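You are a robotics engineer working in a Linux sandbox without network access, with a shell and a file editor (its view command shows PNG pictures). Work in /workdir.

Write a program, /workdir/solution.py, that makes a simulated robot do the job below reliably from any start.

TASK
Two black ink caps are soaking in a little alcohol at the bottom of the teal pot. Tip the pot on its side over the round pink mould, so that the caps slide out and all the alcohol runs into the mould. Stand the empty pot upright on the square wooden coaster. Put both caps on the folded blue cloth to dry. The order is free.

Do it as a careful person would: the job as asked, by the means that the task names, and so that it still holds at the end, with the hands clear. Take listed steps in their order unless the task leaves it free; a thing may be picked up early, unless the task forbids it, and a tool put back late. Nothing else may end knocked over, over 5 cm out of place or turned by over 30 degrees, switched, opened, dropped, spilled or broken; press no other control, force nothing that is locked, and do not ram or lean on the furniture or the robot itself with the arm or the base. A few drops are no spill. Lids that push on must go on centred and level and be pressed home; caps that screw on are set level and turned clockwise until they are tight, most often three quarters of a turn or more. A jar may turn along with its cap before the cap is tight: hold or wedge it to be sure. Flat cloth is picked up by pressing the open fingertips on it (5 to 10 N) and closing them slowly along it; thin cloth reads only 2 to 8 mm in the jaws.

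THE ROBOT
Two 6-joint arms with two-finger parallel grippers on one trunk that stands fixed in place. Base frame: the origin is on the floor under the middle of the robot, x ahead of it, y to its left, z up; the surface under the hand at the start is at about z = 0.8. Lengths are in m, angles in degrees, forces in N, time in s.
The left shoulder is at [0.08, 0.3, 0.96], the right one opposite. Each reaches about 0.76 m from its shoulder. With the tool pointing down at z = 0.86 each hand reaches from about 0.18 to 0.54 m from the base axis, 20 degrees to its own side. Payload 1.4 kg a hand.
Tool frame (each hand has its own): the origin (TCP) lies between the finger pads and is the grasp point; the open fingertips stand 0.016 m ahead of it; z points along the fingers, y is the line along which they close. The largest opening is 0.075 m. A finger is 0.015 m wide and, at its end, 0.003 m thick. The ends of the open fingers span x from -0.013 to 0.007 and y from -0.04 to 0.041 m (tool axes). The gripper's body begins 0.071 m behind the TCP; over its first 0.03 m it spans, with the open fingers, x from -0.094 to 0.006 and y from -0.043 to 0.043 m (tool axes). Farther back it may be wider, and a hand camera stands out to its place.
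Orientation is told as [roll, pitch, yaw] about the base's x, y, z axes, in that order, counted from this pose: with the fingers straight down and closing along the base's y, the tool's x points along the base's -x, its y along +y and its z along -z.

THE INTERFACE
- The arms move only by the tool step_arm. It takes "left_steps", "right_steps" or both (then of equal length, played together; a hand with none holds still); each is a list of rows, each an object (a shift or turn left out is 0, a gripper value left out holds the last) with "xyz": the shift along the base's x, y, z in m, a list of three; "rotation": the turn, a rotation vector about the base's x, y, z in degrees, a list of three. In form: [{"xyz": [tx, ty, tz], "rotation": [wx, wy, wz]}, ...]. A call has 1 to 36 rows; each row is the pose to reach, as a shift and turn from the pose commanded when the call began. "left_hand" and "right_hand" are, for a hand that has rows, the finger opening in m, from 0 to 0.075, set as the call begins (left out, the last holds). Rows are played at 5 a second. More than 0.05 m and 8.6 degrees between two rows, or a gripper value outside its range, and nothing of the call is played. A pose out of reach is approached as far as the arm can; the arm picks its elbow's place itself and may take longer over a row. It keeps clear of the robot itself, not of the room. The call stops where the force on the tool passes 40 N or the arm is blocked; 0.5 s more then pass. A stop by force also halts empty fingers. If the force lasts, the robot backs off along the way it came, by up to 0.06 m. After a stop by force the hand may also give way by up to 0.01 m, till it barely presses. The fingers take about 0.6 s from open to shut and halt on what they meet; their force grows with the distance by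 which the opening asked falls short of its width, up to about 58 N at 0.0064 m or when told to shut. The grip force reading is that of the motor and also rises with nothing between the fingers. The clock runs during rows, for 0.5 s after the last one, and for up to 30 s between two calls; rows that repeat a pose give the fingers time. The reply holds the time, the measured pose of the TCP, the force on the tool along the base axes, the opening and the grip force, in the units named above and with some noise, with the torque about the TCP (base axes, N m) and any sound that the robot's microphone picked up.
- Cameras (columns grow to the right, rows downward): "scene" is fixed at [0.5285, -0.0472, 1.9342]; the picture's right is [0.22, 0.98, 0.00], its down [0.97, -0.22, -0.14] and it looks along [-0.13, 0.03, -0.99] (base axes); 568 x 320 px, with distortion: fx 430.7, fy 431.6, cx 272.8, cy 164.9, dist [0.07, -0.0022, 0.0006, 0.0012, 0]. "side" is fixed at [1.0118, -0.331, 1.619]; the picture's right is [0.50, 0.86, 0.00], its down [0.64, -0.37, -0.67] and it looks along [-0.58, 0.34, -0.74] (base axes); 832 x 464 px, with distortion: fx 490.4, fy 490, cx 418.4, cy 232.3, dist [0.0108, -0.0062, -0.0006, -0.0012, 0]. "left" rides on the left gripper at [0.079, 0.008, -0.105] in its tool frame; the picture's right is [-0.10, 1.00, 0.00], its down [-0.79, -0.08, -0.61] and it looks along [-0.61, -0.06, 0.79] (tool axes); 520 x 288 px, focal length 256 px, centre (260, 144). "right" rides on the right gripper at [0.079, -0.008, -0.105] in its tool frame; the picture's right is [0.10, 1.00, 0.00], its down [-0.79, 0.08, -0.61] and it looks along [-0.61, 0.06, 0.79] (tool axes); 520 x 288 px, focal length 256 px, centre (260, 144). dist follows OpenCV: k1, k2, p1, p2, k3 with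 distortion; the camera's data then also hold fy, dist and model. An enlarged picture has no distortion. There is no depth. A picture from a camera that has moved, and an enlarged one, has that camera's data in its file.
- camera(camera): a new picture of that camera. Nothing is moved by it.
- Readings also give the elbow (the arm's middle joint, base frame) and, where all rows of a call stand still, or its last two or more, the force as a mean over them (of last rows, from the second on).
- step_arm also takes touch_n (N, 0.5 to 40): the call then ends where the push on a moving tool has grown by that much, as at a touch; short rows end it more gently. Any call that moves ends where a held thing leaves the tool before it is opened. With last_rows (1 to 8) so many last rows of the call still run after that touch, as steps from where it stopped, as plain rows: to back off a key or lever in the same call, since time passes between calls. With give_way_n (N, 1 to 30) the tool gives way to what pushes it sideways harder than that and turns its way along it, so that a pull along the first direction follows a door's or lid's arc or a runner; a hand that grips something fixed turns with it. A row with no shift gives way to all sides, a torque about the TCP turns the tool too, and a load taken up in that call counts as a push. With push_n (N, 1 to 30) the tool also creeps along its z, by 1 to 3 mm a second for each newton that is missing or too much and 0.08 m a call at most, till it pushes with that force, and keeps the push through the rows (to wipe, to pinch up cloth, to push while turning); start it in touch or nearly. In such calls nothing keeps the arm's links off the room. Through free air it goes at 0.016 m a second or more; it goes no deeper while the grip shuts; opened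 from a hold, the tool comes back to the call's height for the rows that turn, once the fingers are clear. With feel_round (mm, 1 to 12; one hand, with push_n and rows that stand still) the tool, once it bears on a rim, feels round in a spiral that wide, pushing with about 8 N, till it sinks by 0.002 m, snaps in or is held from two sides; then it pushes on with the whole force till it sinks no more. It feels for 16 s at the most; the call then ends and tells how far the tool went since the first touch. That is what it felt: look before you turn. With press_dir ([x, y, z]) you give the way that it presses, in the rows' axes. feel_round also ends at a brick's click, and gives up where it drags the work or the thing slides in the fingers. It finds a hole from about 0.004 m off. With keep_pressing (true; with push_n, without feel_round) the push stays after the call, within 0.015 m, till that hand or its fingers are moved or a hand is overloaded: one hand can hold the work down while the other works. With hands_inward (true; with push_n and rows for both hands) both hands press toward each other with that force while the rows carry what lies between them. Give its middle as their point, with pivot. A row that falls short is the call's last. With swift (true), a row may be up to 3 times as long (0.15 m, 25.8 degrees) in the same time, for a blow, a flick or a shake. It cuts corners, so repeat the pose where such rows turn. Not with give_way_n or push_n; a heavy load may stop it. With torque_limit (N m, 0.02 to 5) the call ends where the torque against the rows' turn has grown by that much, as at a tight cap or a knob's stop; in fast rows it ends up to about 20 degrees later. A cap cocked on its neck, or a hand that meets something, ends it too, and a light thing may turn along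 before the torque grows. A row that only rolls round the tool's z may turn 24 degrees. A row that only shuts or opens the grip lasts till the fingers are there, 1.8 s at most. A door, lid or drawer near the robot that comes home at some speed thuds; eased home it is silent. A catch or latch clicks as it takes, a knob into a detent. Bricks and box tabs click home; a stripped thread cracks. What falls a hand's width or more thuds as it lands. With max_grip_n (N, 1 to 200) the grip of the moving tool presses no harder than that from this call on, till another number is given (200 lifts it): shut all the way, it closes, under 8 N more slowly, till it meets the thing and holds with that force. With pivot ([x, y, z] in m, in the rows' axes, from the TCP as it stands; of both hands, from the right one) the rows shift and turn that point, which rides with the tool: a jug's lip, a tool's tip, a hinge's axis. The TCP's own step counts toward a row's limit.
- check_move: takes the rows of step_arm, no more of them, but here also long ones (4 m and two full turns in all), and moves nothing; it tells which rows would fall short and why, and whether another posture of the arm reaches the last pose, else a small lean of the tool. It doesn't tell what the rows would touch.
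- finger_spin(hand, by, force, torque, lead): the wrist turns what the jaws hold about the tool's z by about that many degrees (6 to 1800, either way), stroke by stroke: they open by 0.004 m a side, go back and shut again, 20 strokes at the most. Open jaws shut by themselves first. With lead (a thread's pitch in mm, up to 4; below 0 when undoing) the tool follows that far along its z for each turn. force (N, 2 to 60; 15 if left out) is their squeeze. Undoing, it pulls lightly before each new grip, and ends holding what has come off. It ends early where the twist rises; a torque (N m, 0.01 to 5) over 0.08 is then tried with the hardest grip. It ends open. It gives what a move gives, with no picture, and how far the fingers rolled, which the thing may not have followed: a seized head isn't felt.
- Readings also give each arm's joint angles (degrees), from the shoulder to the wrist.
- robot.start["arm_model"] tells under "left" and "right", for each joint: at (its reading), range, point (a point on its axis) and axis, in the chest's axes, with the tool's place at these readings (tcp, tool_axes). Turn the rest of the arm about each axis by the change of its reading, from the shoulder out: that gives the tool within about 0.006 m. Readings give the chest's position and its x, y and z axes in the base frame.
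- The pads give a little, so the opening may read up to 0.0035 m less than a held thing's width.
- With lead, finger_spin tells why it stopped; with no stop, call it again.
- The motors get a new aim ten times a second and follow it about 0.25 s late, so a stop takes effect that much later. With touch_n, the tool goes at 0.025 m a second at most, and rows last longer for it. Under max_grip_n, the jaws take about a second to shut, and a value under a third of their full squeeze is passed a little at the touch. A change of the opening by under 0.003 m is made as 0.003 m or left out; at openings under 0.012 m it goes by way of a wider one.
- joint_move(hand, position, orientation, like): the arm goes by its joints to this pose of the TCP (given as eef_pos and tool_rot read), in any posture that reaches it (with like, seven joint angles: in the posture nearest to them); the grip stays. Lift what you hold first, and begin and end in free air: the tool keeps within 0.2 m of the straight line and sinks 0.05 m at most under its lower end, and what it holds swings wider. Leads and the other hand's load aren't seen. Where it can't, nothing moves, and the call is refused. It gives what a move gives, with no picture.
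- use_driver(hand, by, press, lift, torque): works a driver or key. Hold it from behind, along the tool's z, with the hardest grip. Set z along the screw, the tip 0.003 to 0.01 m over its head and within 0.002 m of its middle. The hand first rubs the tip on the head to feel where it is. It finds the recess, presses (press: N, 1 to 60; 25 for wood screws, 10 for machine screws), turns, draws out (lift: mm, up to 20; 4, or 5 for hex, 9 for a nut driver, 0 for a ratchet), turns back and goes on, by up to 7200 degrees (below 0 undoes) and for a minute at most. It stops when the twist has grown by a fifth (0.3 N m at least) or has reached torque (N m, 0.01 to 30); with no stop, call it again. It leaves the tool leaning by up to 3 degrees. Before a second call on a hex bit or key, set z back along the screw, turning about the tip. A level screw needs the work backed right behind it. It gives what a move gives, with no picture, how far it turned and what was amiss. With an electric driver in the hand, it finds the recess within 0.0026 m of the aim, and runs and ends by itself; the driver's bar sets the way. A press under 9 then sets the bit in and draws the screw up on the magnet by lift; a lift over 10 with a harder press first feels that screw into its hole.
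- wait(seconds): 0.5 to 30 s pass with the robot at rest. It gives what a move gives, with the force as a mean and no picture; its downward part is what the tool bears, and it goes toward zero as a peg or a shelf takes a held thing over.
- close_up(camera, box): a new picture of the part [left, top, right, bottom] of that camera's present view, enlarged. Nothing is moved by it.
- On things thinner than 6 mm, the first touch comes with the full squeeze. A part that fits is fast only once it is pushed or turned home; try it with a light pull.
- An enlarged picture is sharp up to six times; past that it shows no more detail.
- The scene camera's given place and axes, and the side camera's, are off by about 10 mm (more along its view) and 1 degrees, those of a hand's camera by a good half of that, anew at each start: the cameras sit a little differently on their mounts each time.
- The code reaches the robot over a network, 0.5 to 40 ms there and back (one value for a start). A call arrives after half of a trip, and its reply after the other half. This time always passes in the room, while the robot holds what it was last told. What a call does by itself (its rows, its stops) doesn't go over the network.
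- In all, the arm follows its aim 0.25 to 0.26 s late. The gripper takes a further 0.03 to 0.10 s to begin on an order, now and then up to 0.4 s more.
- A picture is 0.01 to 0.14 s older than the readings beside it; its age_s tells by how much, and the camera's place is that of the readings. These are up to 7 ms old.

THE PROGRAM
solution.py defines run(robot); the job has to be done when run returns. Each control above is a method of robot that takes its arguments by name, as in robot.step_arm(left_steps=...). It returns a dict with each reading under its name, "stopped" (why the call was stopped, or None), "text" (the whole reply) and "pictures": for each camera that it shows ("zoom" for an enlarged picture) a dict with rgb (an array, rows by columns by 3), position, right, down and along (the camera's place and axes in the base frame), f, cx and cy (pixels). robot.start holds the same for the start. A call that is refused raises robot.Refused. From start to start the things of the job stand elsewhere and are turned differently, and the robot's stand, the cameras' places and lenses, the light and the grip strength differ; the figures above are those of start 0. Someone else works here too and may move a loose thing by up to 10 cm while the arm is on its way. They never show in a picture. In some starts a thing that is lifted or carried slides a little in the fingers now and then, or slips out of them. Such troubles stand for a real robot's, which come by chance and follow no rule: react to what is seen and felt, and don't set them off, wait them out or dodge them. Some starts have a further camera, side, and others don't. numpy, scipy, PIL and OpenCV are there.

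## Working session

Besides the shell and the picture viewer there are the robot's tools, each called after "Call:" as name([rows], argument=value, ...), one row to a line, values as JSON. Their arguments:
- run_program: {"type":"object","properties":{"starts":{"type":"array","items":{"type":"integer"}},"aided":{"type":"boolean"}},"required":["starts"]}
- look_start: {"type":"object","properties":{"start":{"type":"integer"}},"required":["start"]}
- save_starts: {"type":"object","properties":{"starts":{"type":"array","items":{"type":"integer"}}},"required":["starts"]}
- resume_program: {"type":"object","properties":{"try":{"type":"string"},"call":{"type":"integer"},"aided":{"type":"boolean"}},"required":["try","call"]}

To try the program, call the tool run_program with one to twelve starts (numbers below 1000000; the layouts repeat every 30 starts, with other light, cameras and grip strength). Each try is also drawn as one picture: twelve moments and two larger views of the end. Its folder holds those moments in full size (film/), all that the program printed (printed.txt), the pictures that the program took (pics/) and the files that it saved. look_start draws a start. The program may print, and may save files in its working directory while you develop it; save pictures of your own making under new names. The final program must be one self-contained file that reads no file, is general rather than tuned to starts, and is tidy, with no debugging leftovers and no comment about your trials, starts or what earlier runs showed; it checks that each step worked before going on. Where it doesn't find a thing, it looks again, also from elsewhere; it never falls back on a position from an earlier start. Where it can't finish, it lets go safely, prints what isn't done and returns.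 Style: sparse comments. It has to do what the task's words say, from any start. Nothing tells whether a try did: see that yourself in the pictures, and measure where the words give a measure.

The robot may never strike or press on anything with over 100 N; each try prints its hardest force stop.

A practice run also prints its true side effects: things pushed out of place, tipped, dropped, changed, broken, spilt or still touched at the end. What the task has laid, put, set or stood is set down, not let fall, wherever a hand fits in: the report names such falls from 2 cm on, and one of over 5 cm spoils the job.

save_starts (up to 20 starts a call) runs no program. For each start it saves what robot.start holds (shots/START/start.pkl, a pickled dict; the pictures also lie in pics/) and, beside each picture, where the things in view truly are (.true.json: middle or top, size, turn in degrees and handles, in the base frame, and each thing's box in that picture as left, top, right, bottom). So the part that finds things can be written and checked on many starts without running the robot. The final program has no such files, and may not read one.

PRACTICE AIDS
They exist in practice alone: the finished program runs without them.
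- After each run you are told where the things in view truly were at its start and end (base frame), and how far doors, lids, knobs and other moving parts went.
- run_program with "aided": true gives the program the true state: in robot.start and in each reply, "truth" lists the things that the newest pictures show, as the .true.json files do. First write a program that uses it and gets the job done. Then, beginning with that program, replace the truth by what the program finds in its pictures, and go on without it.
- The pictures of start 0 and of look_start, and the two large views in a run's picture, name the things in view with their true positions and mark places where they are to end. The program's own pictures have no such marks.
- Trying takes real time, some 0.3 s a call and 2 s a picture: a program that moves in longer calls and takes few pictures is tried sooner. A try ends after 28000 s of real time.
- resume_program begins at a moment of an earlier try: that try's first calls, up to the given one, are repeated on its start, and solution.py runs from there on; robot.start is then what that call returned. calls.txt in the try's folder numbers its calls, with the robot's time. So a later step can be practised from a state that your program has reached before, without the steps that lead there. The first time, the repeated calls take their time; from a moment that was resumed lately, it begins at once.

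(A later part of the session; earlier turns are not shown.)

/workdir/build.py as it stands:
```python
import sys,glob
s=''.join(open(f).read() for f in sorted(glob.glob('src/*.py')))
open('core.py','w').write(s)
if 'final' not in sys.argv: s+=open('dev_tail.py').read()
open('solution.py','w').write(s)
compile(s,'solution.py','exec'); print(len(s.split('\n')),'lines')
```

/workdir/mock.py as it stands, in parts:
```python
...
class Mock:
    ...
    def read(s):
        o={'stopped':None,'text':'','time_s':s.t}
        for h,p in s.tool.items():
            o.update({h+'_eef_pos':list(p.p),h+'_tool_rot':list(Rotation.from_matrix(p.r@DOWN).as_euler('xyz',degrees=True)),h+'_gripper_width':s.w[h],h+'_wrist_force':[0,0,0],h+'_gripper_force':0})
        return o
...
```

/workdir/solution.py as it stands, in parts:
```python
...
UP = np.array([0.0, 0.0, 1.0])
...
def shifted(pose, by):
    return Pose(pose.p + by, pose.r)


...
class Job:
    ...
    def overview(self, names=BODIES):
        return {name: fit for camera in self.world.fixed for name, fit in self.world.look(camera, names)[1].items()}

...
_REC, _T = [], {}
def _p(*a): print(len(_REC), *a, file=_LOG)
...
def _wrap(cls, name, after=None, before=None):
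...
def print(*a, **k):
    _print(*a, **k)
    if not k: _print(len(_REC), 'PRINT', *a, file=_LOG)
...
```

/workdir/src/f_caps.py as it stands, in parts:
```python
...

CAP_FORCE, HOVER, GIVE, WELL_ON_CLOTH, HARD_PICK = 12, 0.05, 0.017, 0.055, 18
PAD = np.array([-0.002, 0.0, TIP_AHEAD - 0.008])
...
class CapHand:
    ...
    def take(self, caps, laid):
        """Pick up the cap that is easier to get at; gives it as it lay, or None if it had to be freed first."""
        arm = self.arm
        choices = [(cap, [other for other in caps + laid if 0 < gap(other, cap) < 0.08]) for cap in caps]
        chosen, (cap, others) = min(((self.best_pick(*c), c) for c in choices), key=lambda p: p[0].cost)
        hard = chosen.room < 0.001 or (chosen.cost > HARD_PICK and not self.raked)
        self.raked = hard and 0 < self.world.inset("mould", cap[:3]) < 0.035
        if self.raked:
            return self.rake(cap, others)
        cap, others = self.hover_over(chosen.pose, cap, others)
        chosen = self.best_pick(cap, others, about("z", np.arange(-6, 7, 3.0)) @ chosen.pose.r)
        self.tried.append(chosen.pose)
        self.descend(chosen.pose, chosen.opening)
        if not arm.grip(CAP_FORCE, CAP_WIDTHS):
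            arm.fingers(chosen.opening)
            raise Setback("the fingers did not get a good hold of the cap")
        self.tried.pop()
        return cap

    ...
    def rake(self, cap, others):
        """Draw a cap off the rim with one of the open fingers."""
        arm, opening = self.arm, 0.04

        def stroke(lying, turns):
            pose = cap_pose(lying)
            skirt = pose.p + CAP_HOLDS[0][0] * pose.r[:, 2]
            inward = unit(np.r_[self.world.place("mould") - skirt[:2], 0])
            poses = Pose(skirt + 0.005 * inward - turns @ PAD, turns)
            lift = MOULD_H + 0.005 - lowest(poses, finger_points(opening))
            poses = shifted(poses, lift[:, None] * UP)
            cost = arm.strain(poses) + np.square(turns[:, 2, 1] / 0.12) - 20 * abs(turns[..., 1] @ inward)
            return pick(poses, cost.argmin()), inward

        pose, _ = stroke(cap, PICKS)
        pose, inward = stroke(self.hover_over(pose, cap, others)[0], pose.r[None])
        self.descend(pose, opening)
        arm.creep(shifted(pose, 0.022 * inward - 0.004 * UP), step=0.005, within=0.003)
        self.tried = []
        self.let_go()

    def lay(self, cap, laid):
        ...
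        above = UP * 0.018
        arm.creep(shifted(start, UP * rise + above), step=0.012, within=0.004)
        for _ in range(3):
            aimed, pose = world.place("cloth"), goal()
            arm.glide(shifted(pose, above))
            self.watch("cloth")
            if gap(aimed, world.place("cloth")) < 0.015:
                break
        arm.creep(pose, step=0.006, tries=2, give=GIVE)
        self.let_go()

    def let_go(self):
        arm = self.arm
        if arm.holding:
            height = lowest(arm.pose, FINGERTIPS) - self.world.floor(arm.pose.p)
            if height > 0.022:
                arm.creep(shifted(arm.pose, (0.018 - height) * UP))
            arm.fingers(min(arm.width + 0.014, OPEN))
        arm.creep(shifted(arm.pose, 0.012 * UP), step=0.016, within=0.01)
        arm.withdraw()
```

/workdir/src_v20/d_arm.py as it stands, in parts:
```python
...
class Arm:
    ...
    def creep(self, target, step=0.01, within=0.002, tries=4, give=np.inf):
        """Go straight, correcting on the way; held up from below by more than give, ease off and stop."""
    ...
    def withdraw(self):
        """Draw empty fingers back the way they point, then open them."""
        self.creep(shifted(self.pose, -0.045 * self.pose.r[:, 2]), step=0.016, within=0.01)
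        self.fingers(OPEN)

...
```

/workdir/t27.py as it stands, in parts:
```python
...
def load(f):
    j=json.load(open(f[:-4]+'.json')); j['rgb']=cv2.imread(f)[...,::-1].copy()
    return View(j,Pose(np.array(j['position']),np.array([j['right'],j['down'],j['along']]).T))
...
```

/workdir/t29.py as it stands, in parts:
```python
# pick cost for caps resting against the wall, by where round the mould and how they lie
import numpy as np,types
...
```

```bash
cd /workdir; python3 - <<'E'
def edit(p,pairs):
    s=open(p).read()
    for a,b in pairs:
        assert s.count(a)==1,a
        s=s.replace(a,b)
    open(p,'w').write(s)
edit('src/f_caps.py',[
("        arm.creep(shifted(arm.pose, 0.012 * UP), step=0.016, within=0.01)\n",""),
("        self.tried = []\n        self.let_go()\n","        self.tried = []\n        arm.withdraw()\n"),
("        self.tried.pop()\n",""),
("        arm.creep(pose, step=0.006, tries=2, give=GIVE)\n        self.let_go()\n","        arm.creep(pose, step=0.006, tries=2, give=GIVE)\n        self.tried = []\n        self.let_go()\n"),
("(chosen.cost > HARD_PICK and not self.raked)","(chosen.cost > HARD_PICK / (1 + len(self.tried)) and not self.raked)"),
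])
edit('src/d_arm.py',[
('''        """Draw empty fingers back the way they point, then open them."""
''','''        """Lift empty fingers a little, draw them back the way they point, then open them."""
        self.creep(shifted(self.pose, 0.012 * UP), step=0.016, within=0.01)
''')])
E
python3 build.py; echo "HARD_PICK = 6" >> solution.py
cat >> solution.py <<'E'
def _mould(j):
    j.overview(['mould']); t=_T.get('coaster mould'); _p('MOULD', t and (t['centre'], t.get('turn')))
_wrap(Job, 'move_cap', before=_mould); _wrap(Job, 'check_all', before=_mould)
E
python3 -c "
import json,glob; print(json.load(open(sorted(glob.glob('shots/0/pics/*scene*.true.json'))[0])).__repr__()[:600])"
```

```text
1511 lines
{'time_s': 0.0, 'things': [{'name': 'tool pot', 'centre': [0.53, -0.05, 0.837], 'size': [0.068, 0.068, 0.075], 'yaw': -90.0, 'tilt': 0, 'foot_top_z': [0.8, 0.875], 'box': [258, 207, 286, 234]}, {'name': 'coaster mould', 'centre': [0.466, 0.088, 0.807], 'size': [0.106, 0.105, 0.014], 'yaw': -92.0, 'tilt': 0, 'foot_top_z': [0.8, 0.814], 'box': [298, 164, 339, 205]}, {'name': 'wooden coaster', 'centre': [0.565, -0.3, 0.806], 'size': [0.1, 0.1, 0.012], 'yaw': 6.0, 'tilt': 0, 'foot_top_z': [0.8, 0.812], 'box': [155, 231, 204, 282]}, {'name': 'ink bottle cap', 'centre': [0.53, -0.063, 0.821], 'size'
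```

Call:
run_program(starts=[148,139,134,141,147,13,27,25], aided=true)

```text
start 148: the program ran to its end; ended at 418 s after 271 calls; force stops 0; side effects: none; picture: runs/039_start148/film.png
truly, at the start (base frame, m): tool pot middle [0.53, -0.1, 0.837], turned -90.0 degrees; coaster mould middle [0.522, 0.025, 0.807], turned -52.0 degrees; wooden coaster middle [0.525, -0.274, 0.806], turned 3.0 degrees; ink bottle cap middle [0.53, -0.113, 0.821], turned -90.0 degrees; folded cleaning cloth middle [0.476, 0.294, 0.81], turned 161.0 degrees; ink bottle cap middle [0.53, -0.087, 0.821], turned -90.0 degrees; mixing cup middle [0.665, 0.32, 0.833], turned -94.0 degrees; ink bottle cap middle [0.665, -0.396, 0.873], turned -86.0 degrees; white ink bottle middle [0.665, -0.396, 0.843], turned -86.0 degrees; mixing cup middle [0.675, 0.405, 0.833], turned -108.0 degrees; ink bottle cap middle [0.661, -0.451, 0.873], turned -71.0 degrees; teal ink bottle middle [0.661, -0.451, 0.843], turned -71.0 degrees; ink bottle cap middle [0.661, -0.508, 0.873], turned -70.0 degrees; blue ink bottle middle [0.661, -0.508, 0.843], turned -70.0 degrees; red ink bottle middle [0.747, -0.423, 0.843], turned -89.0 degrees; ink bottle cap middle [0.663, -0.569, 0.873], turned -89.0 degrees
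truly, at the end (base frame, m): tool pot middle [0.526, -0.273, 0.849], turned -108.0 degrees; coaster mould middle [0.522, 0.025, 0.807], turned -52.0 degrees; wooden coaster middle [0.525, -0.274, 0.806], turned 3.0 degrees; ink bottle cap middle [0.481, 0.312, 0.829], turned -137.0 degrees; folded cleaning cloth middle [0.476, 0.294, 0.81], turned 161.0 degrees; ink bottle cap middle [0.475, 0.258, 0.829], turned -168.0 degrees; ink bottle cap middle [0.661, -0.451, 0.873], turned -71.0 degrees; ink bottle cap middle [0.661, -0.508, 0.873], turned -70.0 degrees; mixing cup middle [0.675, 0.405, 0.833], turned -108.0 degrees; ink bottle cap middle [0.665, -0.396, 0.873], turned -86.0 degrees; teal ink bottle middle [0.661, -0.451, 0.843], turned -71.0 degrees; mixing cup middle [0.665, 0.32, 0.833], turned -94.0 degrees; blue ink bottle middle [0.661, -0.508, 0.843], turned -70.0 degrees; ink bottle cap middle [0.663, -0.569, 0.873], turned -89.0 degrees; white ink bottle middle [0.665, -0.396, 0.843], turned -86.0 degrees; sponge middle [0.67, 0.56, 0.816]
truly, parts that move: drive socket turns from 0 (shut) to 360 (open) degrees: 0 at the start, 0 to 0 on the way, 0 at the end; turner switch turns from -12 (shut) to 12 (open) degrees: -12 at the start, -12 to -12 on the way, -12 at the end
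Done.

start 139: the program ran to its end; ended at 525 s after 340 calls; force stops 0; side effects: none; picture: runs/039_start139/film.png
truly, at the start (base frame, m): tool pot middle [0.48, 0.0, 0.837], turned -90.0 degrees; coaster mould middle [0.489, 0.12, 0.807], turned 25.0 degrees; wooden coaster middle [0.457, -0.126, 0.806], turned -54.0 degrees; ink bottle cap middle [0.48, -0.013, 0.821], turned -90.0 degrees; folded cleaning cloth middle [0.424, 0.326, 0.81], turned 149.0 degrees; ink bottle cap middle [0.48, 0.013, 0.821], turned -90.0 degrees; ink bottle cap middle [0.615, -0.296, 0.873], turned -86.0 degrees; ink bottle cap middle [0.611, -0.351, 0.873], turned -71.0 degrees; white ink bottle middle [0.615, -0.296, 0.843], turned -86.0 degrees; teal ink bottle middle [0.611, -0.351, 0.843], turned -71.0 degrees; ink bottle cap middle [0.611, -0.408, 0.873], turned -70.0 degrees; blue ink bottle middle [0.611, -0.408, 0.843], turned -70.0 degrees; mixing cup middle [0.615, 0.42, 0.833], turned -94.0 degrees; ink bottle cap middle [0.613, -0.469, 0.873], turned -89.0 degrees; purple ink bottle middle [0.613, -0.469, 0.843], turned -89.0 degrees; red ink bottle middle [0.697, -0.323, 0.843], turned -89.0 degrees
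truly, at the end (base frame, m): tool pot middle [0.459, -0.124, 0.849], turned -100.0 degrees; coaster mould middle [0.489, 0.12, 0.807], turned 25.0 degrees; wooden coaster middle [0.457, -0.126, 0.806], turned -54.0 degrees; ink bottle cap middle [0.424, 0.347, 0.829], turned -140.0 degrees; folded cleaning cloth middle [0.424, 0.326, 0.81], turned 149.0 degrees; ink bottle cap middle [0.436, 0.291, 0.829], turned -162.0 degrees; ink bottle cap middle [0.611, -0.408, 0.873], turned -70.0 degrees; ink bottle cap middle [0.613, -0.469, 0.873], turned -89.0 degrees; ink bottle cap middle [0.612, -0.526, 0.873], turned -106.0 degrees; ink bottle cap middle [0.611, -0.351, 0.873], turned -71.0 degrees; blue ink bottle middle [0.611, -0.408, 0.843], turned -70.0 degrees; mixing cup middle [0.615, 0.42, 0.833], turned -94.0 degrees; purple ink bottle middle [0.613, -0.469, 0.843], turned -89.0 degrees; pink ink bottle middle [0.612, -0.526, 0.843], turned -106.0 degrees; teal ink bottle middle [0.611, -0.351, 0.843], turned -71.0 degrees; mixing cup middle [0.625, 0.505, 0.833], turned -108.0 degrees
truly, parts that move: drive socket turns from 0 (shut) to 360 (open) degrees: 0 at the start, 0 to 0 on the way, 0 at the end; turner switch turns from -12 (shut) to 12 (open) degrees: -12 at the start, -12 to -12 on the way, -12 at the end
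Done.

start 134: the program ran to its end; ended at 400 s after 262 calls; force stops 0; side effects: none; picture: runs/039_start134/film.png
truly, at the start (base frame, m): tool pot middle [0.48, -0.05, 0.837], turned -90.0 degrees; coaster mould middle [0.46, 0.089, 0.807], turned -178.0 degrees; wooden coaster middle [0.48, -0.283, 0.806], turned 81.0 degrees; ink bottle cap middle [0.48, -0.063, 0.821], turned -90.0 degrees; folded cleaning cloth middle [0.433, 0.317, 0.81], turned -67.0 degrees; ink bottle cap middle [0.615, -0.346, 0.873], turned -86.0 degrees; white ink bottle middle [0.615, -0.346, 0.843], turned -86.0 degrees; ink bottle cap middle [0.611, -0.401, 0.873], turned -71.0 degrees; mixing cup middle [0.615, 0.37, 0.833], turned -94.0 degrees; teal ink bottle middle [0.611, -0.401, 0.843], turned -71.0 degrees; ink bottle cap middle [0.611, -0.458, 0.873], turned -70.0 degrees; blue ink bottle middle [0.611, -0.458, 0.843], turned -70.0 degrees; mixing cup middle [0.625, 0.455, 0.833], turned -108.0 degrees; ink bottle cap middle [0.613, -0.519, 0.873], turned -89.0 degrees; purple ink bottle middle [0.613, -0.519, 0.843], turned -89.0 degrees; red ink bottle middle [0.697, -0.373, 0.843], turned -89.0 degrees
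truly, at the end (base frame, m): tool pot middle [0.485, -0.278, 0.849], turned -123.0 degrees; coaster mould middle [0.46, 0.089, 0.807], turned -178.0 degrees; wooden coaster middle [0.48, -0.283, 0.806], turned 81.0 degrees; ink bottle cap middle [0.434, 0.339, 0.829], turned 129.0 degrees; folded cleaning cloth middle [0.433, 0.317, 0.81], turned -67.0 degrees; ink bottle cap middle [0.442, 0.282, 0.829], turned 109.0 degrees; ink bottle cap middle [0.611, -0.458, 0.873], turned -70.0 degrees; ink bottle cap middle [0.611, -0.401, 0.873], turned -71.0 degrees; ink bottle cap middle [0.613, -0.519, 0.873], turned -89.0 degrees; blue ink bottle middle [0.611, -0.458, 0.843], turned -70.0 degrees; ink bottle cap middle [0.615, -0.346, 0.873], turned -86.0 degrees; teal ink bottle middle [0.611, -0.401, 0.843], turned -71.0 degrees; purple ink bottle middle [0.613, -0.519, 0.843], turned -89.0 degrees; ink bottle cap middle [0.612, -0.576, 0.873], turned -106.0 degrees; white ink bottle middle [0.615, -0.346, 0.843], turned -86.0 degrees; mixing cup middle [0.615, 0.37, 0.833], turned -94.0 degrees
truly, parts that move: drive socket turns from 0 (shut) to 360 (open) degrees: 0 at the start, 0 to 0 on the way, 0 at the end; turner switch turns from -12 (shut) to 12 (open) degrees: -12 at the start, -12 to -12 on the way, -12 at the end
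Done.

start 141: the program ran to its end; ended at 459 s after 295 calls; force stops 0; side effects: none; picture: runs/039_start141/film.png
truly, at the start (base frame, m): tool pot middle [0.48, -0.05, 0.837], turned -90.0 degrees; coaster mould middle [0.397, 0.059, 0.807], turned -78.0 degrees; wooden coaster middle [0.498, -0.166, 0.806], turned -35.0 degrees; ink bottle cap middle [0.48, -0.063, 0.821], turned -90.0 degrees; folded cleaning cloth middle [0.429, 0.319, 0.81], turned -84.0 degrees; ink bottle cap middle [0.48, -0.037, 0.821], turned -90.0 degrees; ink bottle cap middle [0.615, -0.346, 0.873], turned -86.0 degrees; white ink bottle middle [0.615, -0.346, 0.843], turned -86.0 degrees; mixing cup middle [0.615, 0.37, 0.833], turned -94.0 degrees; ink bottle cap middle [0.611, -0.401, 0.873], turned -71.0 degrees; teal ink bottle middle [0.611, -0.401, 0.843], turned -71.0 degrees; ink bottle cap middle [0.611, -0.458, 0.873], turned -70.0 degrees; blue ink bottle middle [0.611, -0.458, 0.843], turned -70.0 degrees; mixing cup middle [0.625, 0.455, 0.833], turned -108.0 degrees; ink bottle cap middle [0.613, -0.519, 0.873], turned -89.0 degrees; red ink bottle middle [0.697, -0.373, 0.843], turned -89.0 degrees
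truly, at the end (base frame, m): tool pot middle [0.502, -0.165, 0.849], turned -103.0 degrees; coaster mould middle [0.397, 0.059, 0.807], turned -78.0 degrees; wooden coaster middle [0.498, -0.166, 0.806], turned -35.0 degrees; ink bottle cap middle [0.416, 0.285, 0.829], turned -123.0 degrees; folded cleaning cloth middle [0.429, 0.319, 0.81], turned -85.0 degrees; ink bottle cap middle [0.425, 0.338, 0.829], turned -101.0 degrees; ink bottle cap middle [0.611, -0.458, 0.873], turned -70.0 degrees; ink bottle cap middle [0.611, -0.401, 0.873], turned -71.0 degrees; ink bottle cap middle [0.613, -0.519, 0.873], turned -89.0 degrees; blue ink bottle middle [0.611, -0.458, 0.843], turned -70.0 degrees; teal ink bottle middle [0.611, -0.401, 0.843], turned -71.0 degrees; ink bottle cap middle [0.615, -0.346, 0.873], turned -86.0 degrees; ink bottle cap middle [0.612, -0.576, 0.873], turned -106.0 degrees; purple ink bottle middle [0.613, -0.519, 0.843], turned -89.0 degrees; white ink bottle middle [0.615, -0.346, 0.843], turned -86.0 degrees; mixing cup middle [0.615, 0.37, 0.833], turned -94.0 degrees
truly, parts that move: drive socket turns from 0 (shut) to 360 (open) degrees: 0 at the start, 0 to 0 on the way, 0 at the end; turner switch turns from -12 (shut) to 12 (open) degrees: -12 at the start, -12 to -12 on the way, -12 at the end
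Done.

start 147: the program ran to its end; ended at 478 s after 303 calls; force stops 0; side effects: none; picture: runs/039_start147/film.png
truly, at the start (base frame, m): tool pot middle [0.43, -0.05, 0.837], turned -90.0 degrees; coaster mould middle [0.479, 0.091, 0.807], turned -176.0 degrees; wooden coaster middle [0.456, -0.195, 0.806], turned 23.0 degrees; ink bottle cap middle [0.43, -0.063, 0.821], turned -90.0 degrees; folded cleaning cloth middle [0.417, 0.284, 0.81], turned -177.0 degrees; ink bottle cap middle [0.43, -0.037, 0.821], turned -90.0 degrees; ink bottle cap middle [0.565, -0.346, 0.873], turned -86.0 degrees; white ink bottle middle [0.565, -0.346, 0.843], turned -86.0 degrees; mixing cup middle [0.565, 0.37, 0.833], turned -94.0 degrees; ink bottle cap middle [0.561, -0.401, 0.873], turned -71.0 degrees; teal ink bottle middle [0.561, -0.401, 0.843], turned -71.0 degrees; ink bottle cap middle [0.561, -0.458, 0.873], turned -70.0 degrees; blue ink bottle middle [0.561, -0.458, 0.843], turned -70.0 degrees; mixing cup middle [0.575, 0.455, 0.833], turned -108.0 degrees; red ink bottle middle [0.647, -0.373, 0.843], turned -89.0 degrees; ink bottle cap middle [0.563, -0.519, 0.873], turned -89.0 degrees
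truly, at the end (base frame, m): tool pot middle [0.46, -0.191, 0.849], turned -108.0 degrees; coaster mould middle [0.479, 0.091, 0.807], turned -176.0 degrees; wooden coaster middle [0.456, -0.195, 0.806], turned 23.0 degrees; ink bottle cap middle [0.407, 0.302, 0.829], turned -124.0 degrees; folded cleaning cloth middle [0.417, 0.284, 0.81], turned -177.0 degrees; ink bottle cap middle [0.429, 0.246, 0.829], turned -116.0 degrees; ink bottle cap middle [0.561, -0.458, 0.873], turned -70.0 degrees; ink bottle cap middle [0.561, -0.401, 0.873], turned -71.0 degrees; ink bottle cap middle [0.563, -0.519, 0.873], turned -89.0 degrees; mixing cup middle [0.565, 0.37, 0.833], turned -94.0 degrees; mixing cup middle [0.575, 0.455, 0.833], turned -108.0 degrees; blue ink bottle middle [0.561, -0.458, 0.843], turned -70.0 degrees; teal ink bottle middle [0.561, -0.401, 0.843], turned -71.0 degrees; ink bottle cap middle [0.565, -0.346, 0.873], turned -86.0 degrees; ink bottle cap middle [0.562, -0.576, 0.873], turned -106.0 degrees; purple ink bottle middle [0.563, -0.519, 0.843], turned -89.0 degrees
truly, parts that move: drive socket turns from 0 (shut) to 360 (open) degrees: 0 at the start, 0 to 0 on the way, 0 at the end; turner switch turns from -12 (shut) to 12 (open) degrees: -12 at the start, -12 to -12 on the way, -12 at the end
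Done.

start 13: the program ran to its end; ended at 436 s after 274 calls; force stops 0; side effects: none; picture: runs/039_start13/film.png
truly, at the start (base frame, m): tool pot middle [0.53, -0.1, 0.837], turned -90.0 degrees; coaster mould middle [0.526, 0.003, 0.807], turned 90.0 degrees; wooden coaster middle [0.505, -0.306, 0.806], turned -37.0 degrees; ink bottle cap middle [0.53, -0.113, 0.821], turned -90.0 degrees; folded cleaning cloth middle [0.444, 0.228, 0.81], turned -113.0 degrees; ink bottle cap middle [0.53, -0.087, 0.821], turned -90.0 degrees; mixing cup middle [0.665, 0.32, 0.833], turned -94.0 degrees; ink bottle cap middle [0.665, -0.396, 0.873], turned -86.0 degrees; white ink bottle middle [0.665, -0.396, 0.843], turned -86.0 degrees; ink bottle cap middle [0.661, -0.451, 0.873], turned -71.0 degrees; mixing cup middle [0.675, 0.405, 0.833], turned -108.0 degrees; teal ink bottle middle [0.661, -0.451, 0.843], turned -71.0 degrees; ink bottle cap middle [0.661, -0.508, 0.873], turned -70.0 degrees; blue ink bottle middle [0.661, -0.508, 0.843], turned -70.0 degrees; red ink bottle middle [0.747, -0.423, 0.843], turned -89.0 degrees; ink bottle cap middle [0.663, -0.569, 0.873], turned -89.0 degrees
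truly, at the end (base frame, m): tool pot middle [0.512, -0.303, 0.849], turned -115.0 degrees; coaster mould middle [0.526, 0.002, 0.807], turned 90.0 degrees; wooden coaster middle [0.505, -0.306, 0.806], turned -37.0 degrees; ink bottle cap middle [0.438, 0.25, 0.829], turned 105.0 degrees; folded cleaning cloth middle [0.444, 0.228, 0.81], turned -113.0 degrees; ink bottle cap middle [0.45, 0.201, 0.829], turned -19.0 degrees; ink bottle cap middle [0.661, -0.451, 0.873], turned -71.0 degrees; ink bottle cap middle [0.661, -0.508, 0.873], turned -70.0 degrees; ink bottle cap middle [0.665, -0.396, 0.873], turned -86.0 degrees; teal ink bottle middle [0.661, -0.451, 0.843], turned -71.0 degrees; blue ink bottle middle [0.661, -0.508, 0.843], turned -70.0 degrees; white ink bottle middle [0.665, -0.396, 0.843], turned -86.0 degrees; ink bottle cap middle [0.663, -0.569, 0.873], turned -89.0 degrees; mixing cup middle [0.675, 0.405, 0.833], turned -108.0 degrees; purple ink bottle middle [0.663, -0.569, 0.843], turned -89.0 degrees; mixing cup middle [0.665, 0.32, 0.833], turned -94.0 degrees
truly, parts that move: drive socket turns from 0 (shut) to 360 (open) degrees: 0 at the start, 0 to 0 on the way, 0 at the end; turner switch turns from -12 (shut) to 12 (open) degrees: -12 at the start, -12 to -12 on the way, -12 at the end
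Done.

start 27: the program ran to its end; ended at 560 s after 367 calls; force stops 0; side effects: none; picture: runs/039_start27/film.png
truly, at the start (base frame, m): tool pot middle [0.43, -0.05, 0.837], turned -90.0 degrees; coaster mould middle [0.479, 0.091, 0.807], turned -176.0 degrees; wooden coaster middle [0.456, -0.195, 0.806], turned 23.0 degrees; folded cleaning cloth middle [0.417, 0.284, 0.81], turned -177.0 degrees; ink bottle cap middle [0.43, -0.037, 0.821], turned -90.0 degrees; ink bottle cap middle [0.565, -0.346, 0.873], turned -86.0 degrees; white ink bottle middle [0.565, -0.346, 0.843], turned -86.0 degrees; mixing cup middle [0.565, 0.37, 0.833], turned -94.0 degrees; ink bottle cap middle [0.561, -0.401, 0.873], turned -71.0 degrees; teal ink bottle middle [0.561, -0.401, 0.843], turned -71.0 degrees; ink bottle cap middle [0.561, -0.458, 0.873], turned -70.0 degrees; blue ink bottle middle [0.561, -0.458, 0.843], turned -70.0 degrees; mixing cup middle [0.575, 0.455, 0.833], turned -108.0 degrees; red ink bottle middle [0.647, -0.373, 0.843], turned -89.0 degrees; ink bottle cap middle [0.563, -0.519, 0.873], turned -89.0 degrees; ink bottle cap middle [0.646, -0.429, 0.873], turned -69.0 degrees
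truly, at the end (base frame, m): tool pot middle [0.462, -0.193, 0.849], turned -114.0 degrees; coaster mould middle [0.479, 0.091, 0.807], turned -176.0 degrees; wooden coaster middle [0.456, -0.195, 0.806], turned 23.0 degrees; ink bottle cap middle [0.404, 0.305, 0.829], turned -89.0 degrees; folded cleaning cloth middle [0.417, 0.286, 0.81], turned -177.0 degrees; ink bottle cap middle [0.429, 0.25, 0.829], turned 178.0 degrees; ink bottle cap middle [0.561, -0.458, 0.873], turned -70.0 degrees; ink bottle cap middle [0.561, -0.401, 0.873], turned -71.0 degrees; mixing cup middle [0.565, 0.37, 0.833], turned -94.0 degrees; ink bottle cap middle [0.563, -0.519, 0.873], turned -89.0 degrees; mixing cup middle [0.575, 0.455, 0.833], turned -108.0 degrees; blue ink bottle middle [0.561, -0.458, 0.843], turned -70.0 degrees; teal ink bottle middle [0.561, -0.401, 0.843], turned -71.0 degrees; ink bottle cap middle [0.565, -0.346, 0.873], turned -86.0 degrees; ink bottle cap middle [0.562, -0.576, 0.873], turned -106.0 degrees; purple ink bottle middle [0.563, -0.519, 0.843], turned -89.0 degrees
truly, parts that move: drive socket turns from 0 (shut) to 360 (open) degrees: 0 at the start, 0 to 0 on the way, 0 at the end; turner switch turns from -12 (shut) to 12 (open) degrees: -12 at the start, -12 to -12 on the way, -12 at the end
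Done.

start 25: the program ran to its end; ended at 459 s after 292 calls; force stops 0; side effects: none; picture: runs/039_start25/film.png
truly, at the start (base frame, m): tool pot middle [0.43, -0.05, 0.837], turned -90.0 degrees; coaster mould middle [0.372, 0.083, 0.807], turned 81.0 degrees; wooden coaster middle [0.407, -0.166, 0.806], turned -74.0 degrees; ink bottle cap middle [0.43, -0.063, 0.821], turned -90.0 degrees; folded cleaning cloth middle [0.342, 0.338, 0.81], turned 90.0 degrees; ink bottle cap middle [0.43, -0.037, 0.821], turned -90.0 degrees; ink bottle cap middle [0.565, -0.346, 0.873], turned -86.0 degrees; white ink bottle middle [0.565, -0.346, 0.843], turned -86.0 degrees; mixing cup middle [0.565, 0.37, 0.833], turned -94.0 degrees; ink bottle cap middle [0.561, -0.401, 0.873], turned -71.0 degrees; teal ink bottle middle [0.561, -0.401, 0.843], turned -71.0 degrees; ink bottle cap middle [0.561, -0.458, 0.873], turned -70.0 degrees; blue ink bottle middle [0.561, -0.458, 0.843], turned -70.0 degrees; mixing cup middle [0.575, 0.455, 0.833], turned -108.0 degrees; red ink bottle middle [0.647, -0.373, 0.843], turned -89.0 degrees; ink bottle cap middle [0.563, -0.519, 0.873], turned -89.0 degrees
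truly, at the end (base frame, m): tool pot middle [0.407, -0.164, 0.849], turned -118.0 degrees; coaster mould middle [0.373, 0.083, 0.807], turned 81.0 degrees; wooden coaster middle [0.407, -0.166, 0.806], turned -74.0 degrees; ink bottle cap middle [0.338, 0.358, 0.837], turned -153.0 degrees; folded cleaning cloth middle [0.342, 0.338, 0.81], turned 90.0 degrees; ink bottle cap middle [0.347, 0.307, 0.829], turned -2.0 degrees; ink bottle cap middle [0.561, -0.458, 0.873], turned -70.0 degrees; ink bottle cap middle [0.561, -0.401, 0.873], turned -71.0 degrees; ink bottle cap middle [0.563, -0.519, 0.873], turned -89.0 degrees; mixing cup middle [0.565, 0.37, 0.833], turned -94.0 degrees; mixing cup middle [0.575, 0.455, 0.833], turned -108.0 degrees; blue ink bottle middle [0.561, -0.458, 0.843], turned -70.0 degrees; ink bottle cap middle [0.565, -0.346, 0.873], turned -86.0 degrees; teal ink bottle middle [0.561, -0.401, 0.843], turned -71.0 degrees; ink bottle cap middle [0.562, -0.576, 0.873], turned -106.0 degrees; purple ink bottle middle [0.563, -0.519, 0.843], turned -89.0 degrees
truly, parts that move: drive socket turns from 0 (shut) to 360 (open) degrees: 0 at the start, 0 to 0 on the way, 0 at the end; turner switch turns from -12 (shut) to 12 (open) degrees: -12 at the start, -12 to -12 on the way, -12 at the end
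Done.
```

```bash
cd /workdir; for d in runs/039_*; do echo "--- $d"; grep -E "== cap rake|pick cost|grip |PRINT|STOP|MOULD" $d/log.txt | awk '$1>170' | sed -E 's/\[-?[ 0-9.-]+\] zrow//; s/pick cost/c/; s/open 0.0//' | tr '\n' '|' | cut -c1-900; echo; done
```

```text
--- runs/039_start13
172 c 4.9 room 4.0 34  [-0.44, 0.0, -0.9]|186 grip True 21.7 9.7|216 MOULD ([0.526, 0.003, 0.807], None)|223 c 5.3 room 5.6 34  [-0.29, -0.12, -0.95]|226 c 6.9 room 5.2 34  [-0.29, -0.12, -0.95]|240 grip True 21.5 10.1|270 MOULD ([0.526, 0.002, 0.807], None)|274 PRINT Done.|

--- runs/039_start134
178 grip True 34.7 8.2|208 MOULD ([0.46, 0.089, 0.807], None)|214 c 3.0 room 4.4 34  [0.02, 0.0, -1.0]|217 c 3.7 room 4.7 34  [0.02, 0.0, -1.0]|228 grip True 20.7 15.0|258 MOULD ([0.46, 0.089, 0.807], None)|262 PRINT Done.|

--- runs/039_start139
194 MOULD ([0.489, 0.12, 0.807], None)|200 c 5.8 room 5.2 34  [0.02, 0.0, -1.0]|200 c 12.9 room 7.2 47  [-0.69, 0.0, -0.72]|205 c 5.2 room 4.3 34  [0.02, 0.0, -1.0]|219 grip True 21.6 9.1|248 MOULD ([0.489, 0.12, 0.807], None)|254 c 10.4 room 4.5 34  [-0.57, 0.1, -0.81]|254 == cap rake 386.1|283 MOULD ([0.489, 0.12, 0.807], None)|289 c 5.2 room 18.5 34  [0.02, 0.12, -0.99]|292 c 4.3 room 17.4 34  [0.02, 0.12, -0.99]|306 grip True 21.3 11.5|336 MOULD ([0.489, 0.12, 0.807], None)|340 PRINT Done.|

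--- runs/039_start141
175 grip True 21.1 14.9|205 MOULD ([0.397, 0.059, 0.807], None)|211 c 7.8 room 4.6 34  [-0.69, 0.0, -0.72]|211 == cap rake 324.5|238 MOULD ([0.397, 0.059, 0.807], None)|244 c 1.4 room 9.6 34  [0.02, 0.0, -1.0]|248 c 1.6 room 9.2 34  [0.02, 0.0, -1.0]|260 grip True 21.5 8.7|291 MOULD ([0.397, 0.059, 0.807], None)|295 PRINT Done.|

--- runs/039_start147
173 c 4.7 room 9.3 34  [-0.69, 0.0, -0.72]|183 grip True 21.5 8.5|213 MOULD ([0.479, 0.091, 0.807], None)|220 c 11.6 room 3.8 34  [-0.44, -0.32, -0.84]|220 == cap rake 337.9|250 MOULD ([0.479, 0.091, 0.807], None)|257 c 1.0 room 20.0 34  [-0.29, 0.0, -0.96]|260 c 1.4 room 19.6 34  [-0.29, 0.0, -0.96]|270 grip True 21.5 11.2|299 MOULD ([0.479, 0.091, 0.807], None)|303 PRINT Done.|

--- runs/039_start148
182 grip True 21.6 9.9|211 MOULD ([0.522, 0.025, 0.807], None)|218 c 5.5 room 3.6 34  [-0.57, 0.0, -0.82]|225 c 6.4 room 3.7 34  [-0.57, 0.0, -0.82]|238 grip True 21.2 14.5|267 MOULD ([0.522, 0.025, 0.807], None)|271 PRINT Done.|

--- runs/039_start25
178 grip True 12.0 19.6|207 MOULD ([0.372, 0.083, 0.807], None)|213 c 6.8 room 5.3 34  [-0.44, -0.11, -0.89]|213 == cap rake 329.6|239 MOULD ([0.372, 0.083, 0.807], None)|245 c 0.0 room 11.4 34  [0.02, 0.0, -1.0]|248 c 0.0 room 11.7 34  [0.02, 0.0, -1.0]|259 grip True 21.5 16.3|288 MOULD ([0.373, 0.083, 0.807], None)|292 PRINT Done.|

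--- runs/039_start27
222 MOULD ([0.479, 0.091, 0.807], None)|230 c 3.6 room 8.8 34  [-0.44, 0.0, -0.9]|230 c 21.0 room 3.0 34  [-0.44, -0.32, -0.84]|233 c 2.5 room 11.9 34  [-0.44, 0.0, -0.9]|245 grip True 21.7 8.5|274 MOULD ([0.479, 0.091, 0.807], None)|281 c 19.3 room 3.3 34  [-0.44, -0.32, -0.84]|281 == cap rake 414.2|309 MOULD ([0.479, 0.091, 0.807], None)|316 c 0.8 room 6.7 34  [0.02, 0.0, -1.0]|319 c 0.9 room 6.3 34  [0.02, 0.0, -1.0]|332 grip True 21.7 10.4|363 MOULD ([0.479, 0.091, 0.807], None)|367 PRINT Done.|
```

```bash
cd /workdir; sed -i 's/HARD_PICK = 12, 0.05, 0.017, 0.055, 18/HARD_PICK = 12, 0.05, 0.017, 0.055, 9/' src/f_caps.py; python3 build.py final; cp solution.py final_v21.py; cp -r src src_v21; diff final_v20.py final_v21.py; awk 'length>120' solution.py | wc -l
```

```text
1437 lines
784c784,785
<         """Draw empty fingers back the way they point, then open them."""
---
>         """Lift empty fingers a little, draw them back the way they point, then open them."""
>         self.creep(shifted(self.pose, 0.012 * UP), step=0.016, within=0.01)
999c1000
< CAP_FORCE, HOVER, GIVE, WELL_ON_CLOTH = 12, 0.05, 0.017, 0.055
---
> CAP_FORCE, HOVER, GIVE, WELL_ON_CLOTH, HARD_PICK = 12, 0.05, 0.017, 0.055, 9
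1030c1031
<         self.tried = []
---
>         self.tried, self.raked = [], False
1051,1053c1052,1055
<     def room(self, points, others):
<         """Clearance of finger points from the mould's rim and from other caps."""
<         radial = abs(self.world.inset("mould", points) - (MOULD_R - MOULD_INNER) / 2) - (MOULD_R - MOULD_INNER) / 2
---
>     def room(self, points, others, inside=False):
>         """Clearance of finger points from other caps and from the mould's wall, whose far side counts as solid."""
>         inset = self.world.inset("mould", points)
>         radial = inset - (MOULD_R - MOULD_INNER) if inside else -inset
1065c1067
<         axis, floor = pose.r[:, 2], TABLE + world.floor(pose.p)
---
>         axis, floor, inside = pose.r[:, 2], TABLE + world.floor(pose.p), world.inset("mould", pose.p) > 0
1081c1083
<                 room = self.room(apply(poses, way), others)
---
>                 room = self.room(apply(poses, way), others, inside)
1115c1117,1119
<         if chosen.room < 0.001 and self.world.inset("mould", cap[:3]) > 0:
---
>         hard = chosen.room < 0.001 or (chosen.cost > HARD_PICK / (1 + len(self.tried)) and not self.raked)
>         self.raked = hard and 0 < self.world.inset("mould", cap[:3]) < 0.035
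>         if self.raked:
1124d1127
<         self.tried.pop()
1143c1146
<             lift = MOULD_H + 0.003 - lowest(poses, finger_points(opening))
---
>             lift = MOULD_H + 0.005 - lowest(poses, finger_points(opening))
1151c1154,1155
<         arm.creep(shifted(pose, 0.022 * inward), step=0.005, within=0.003)
---
>         arm.creep(shifted(pose, 0.022 * inward - 0.004 * UP), step=0.005, within=0.003)
>         self.tried = []
1182a1187
>         self.tried = []
0
```

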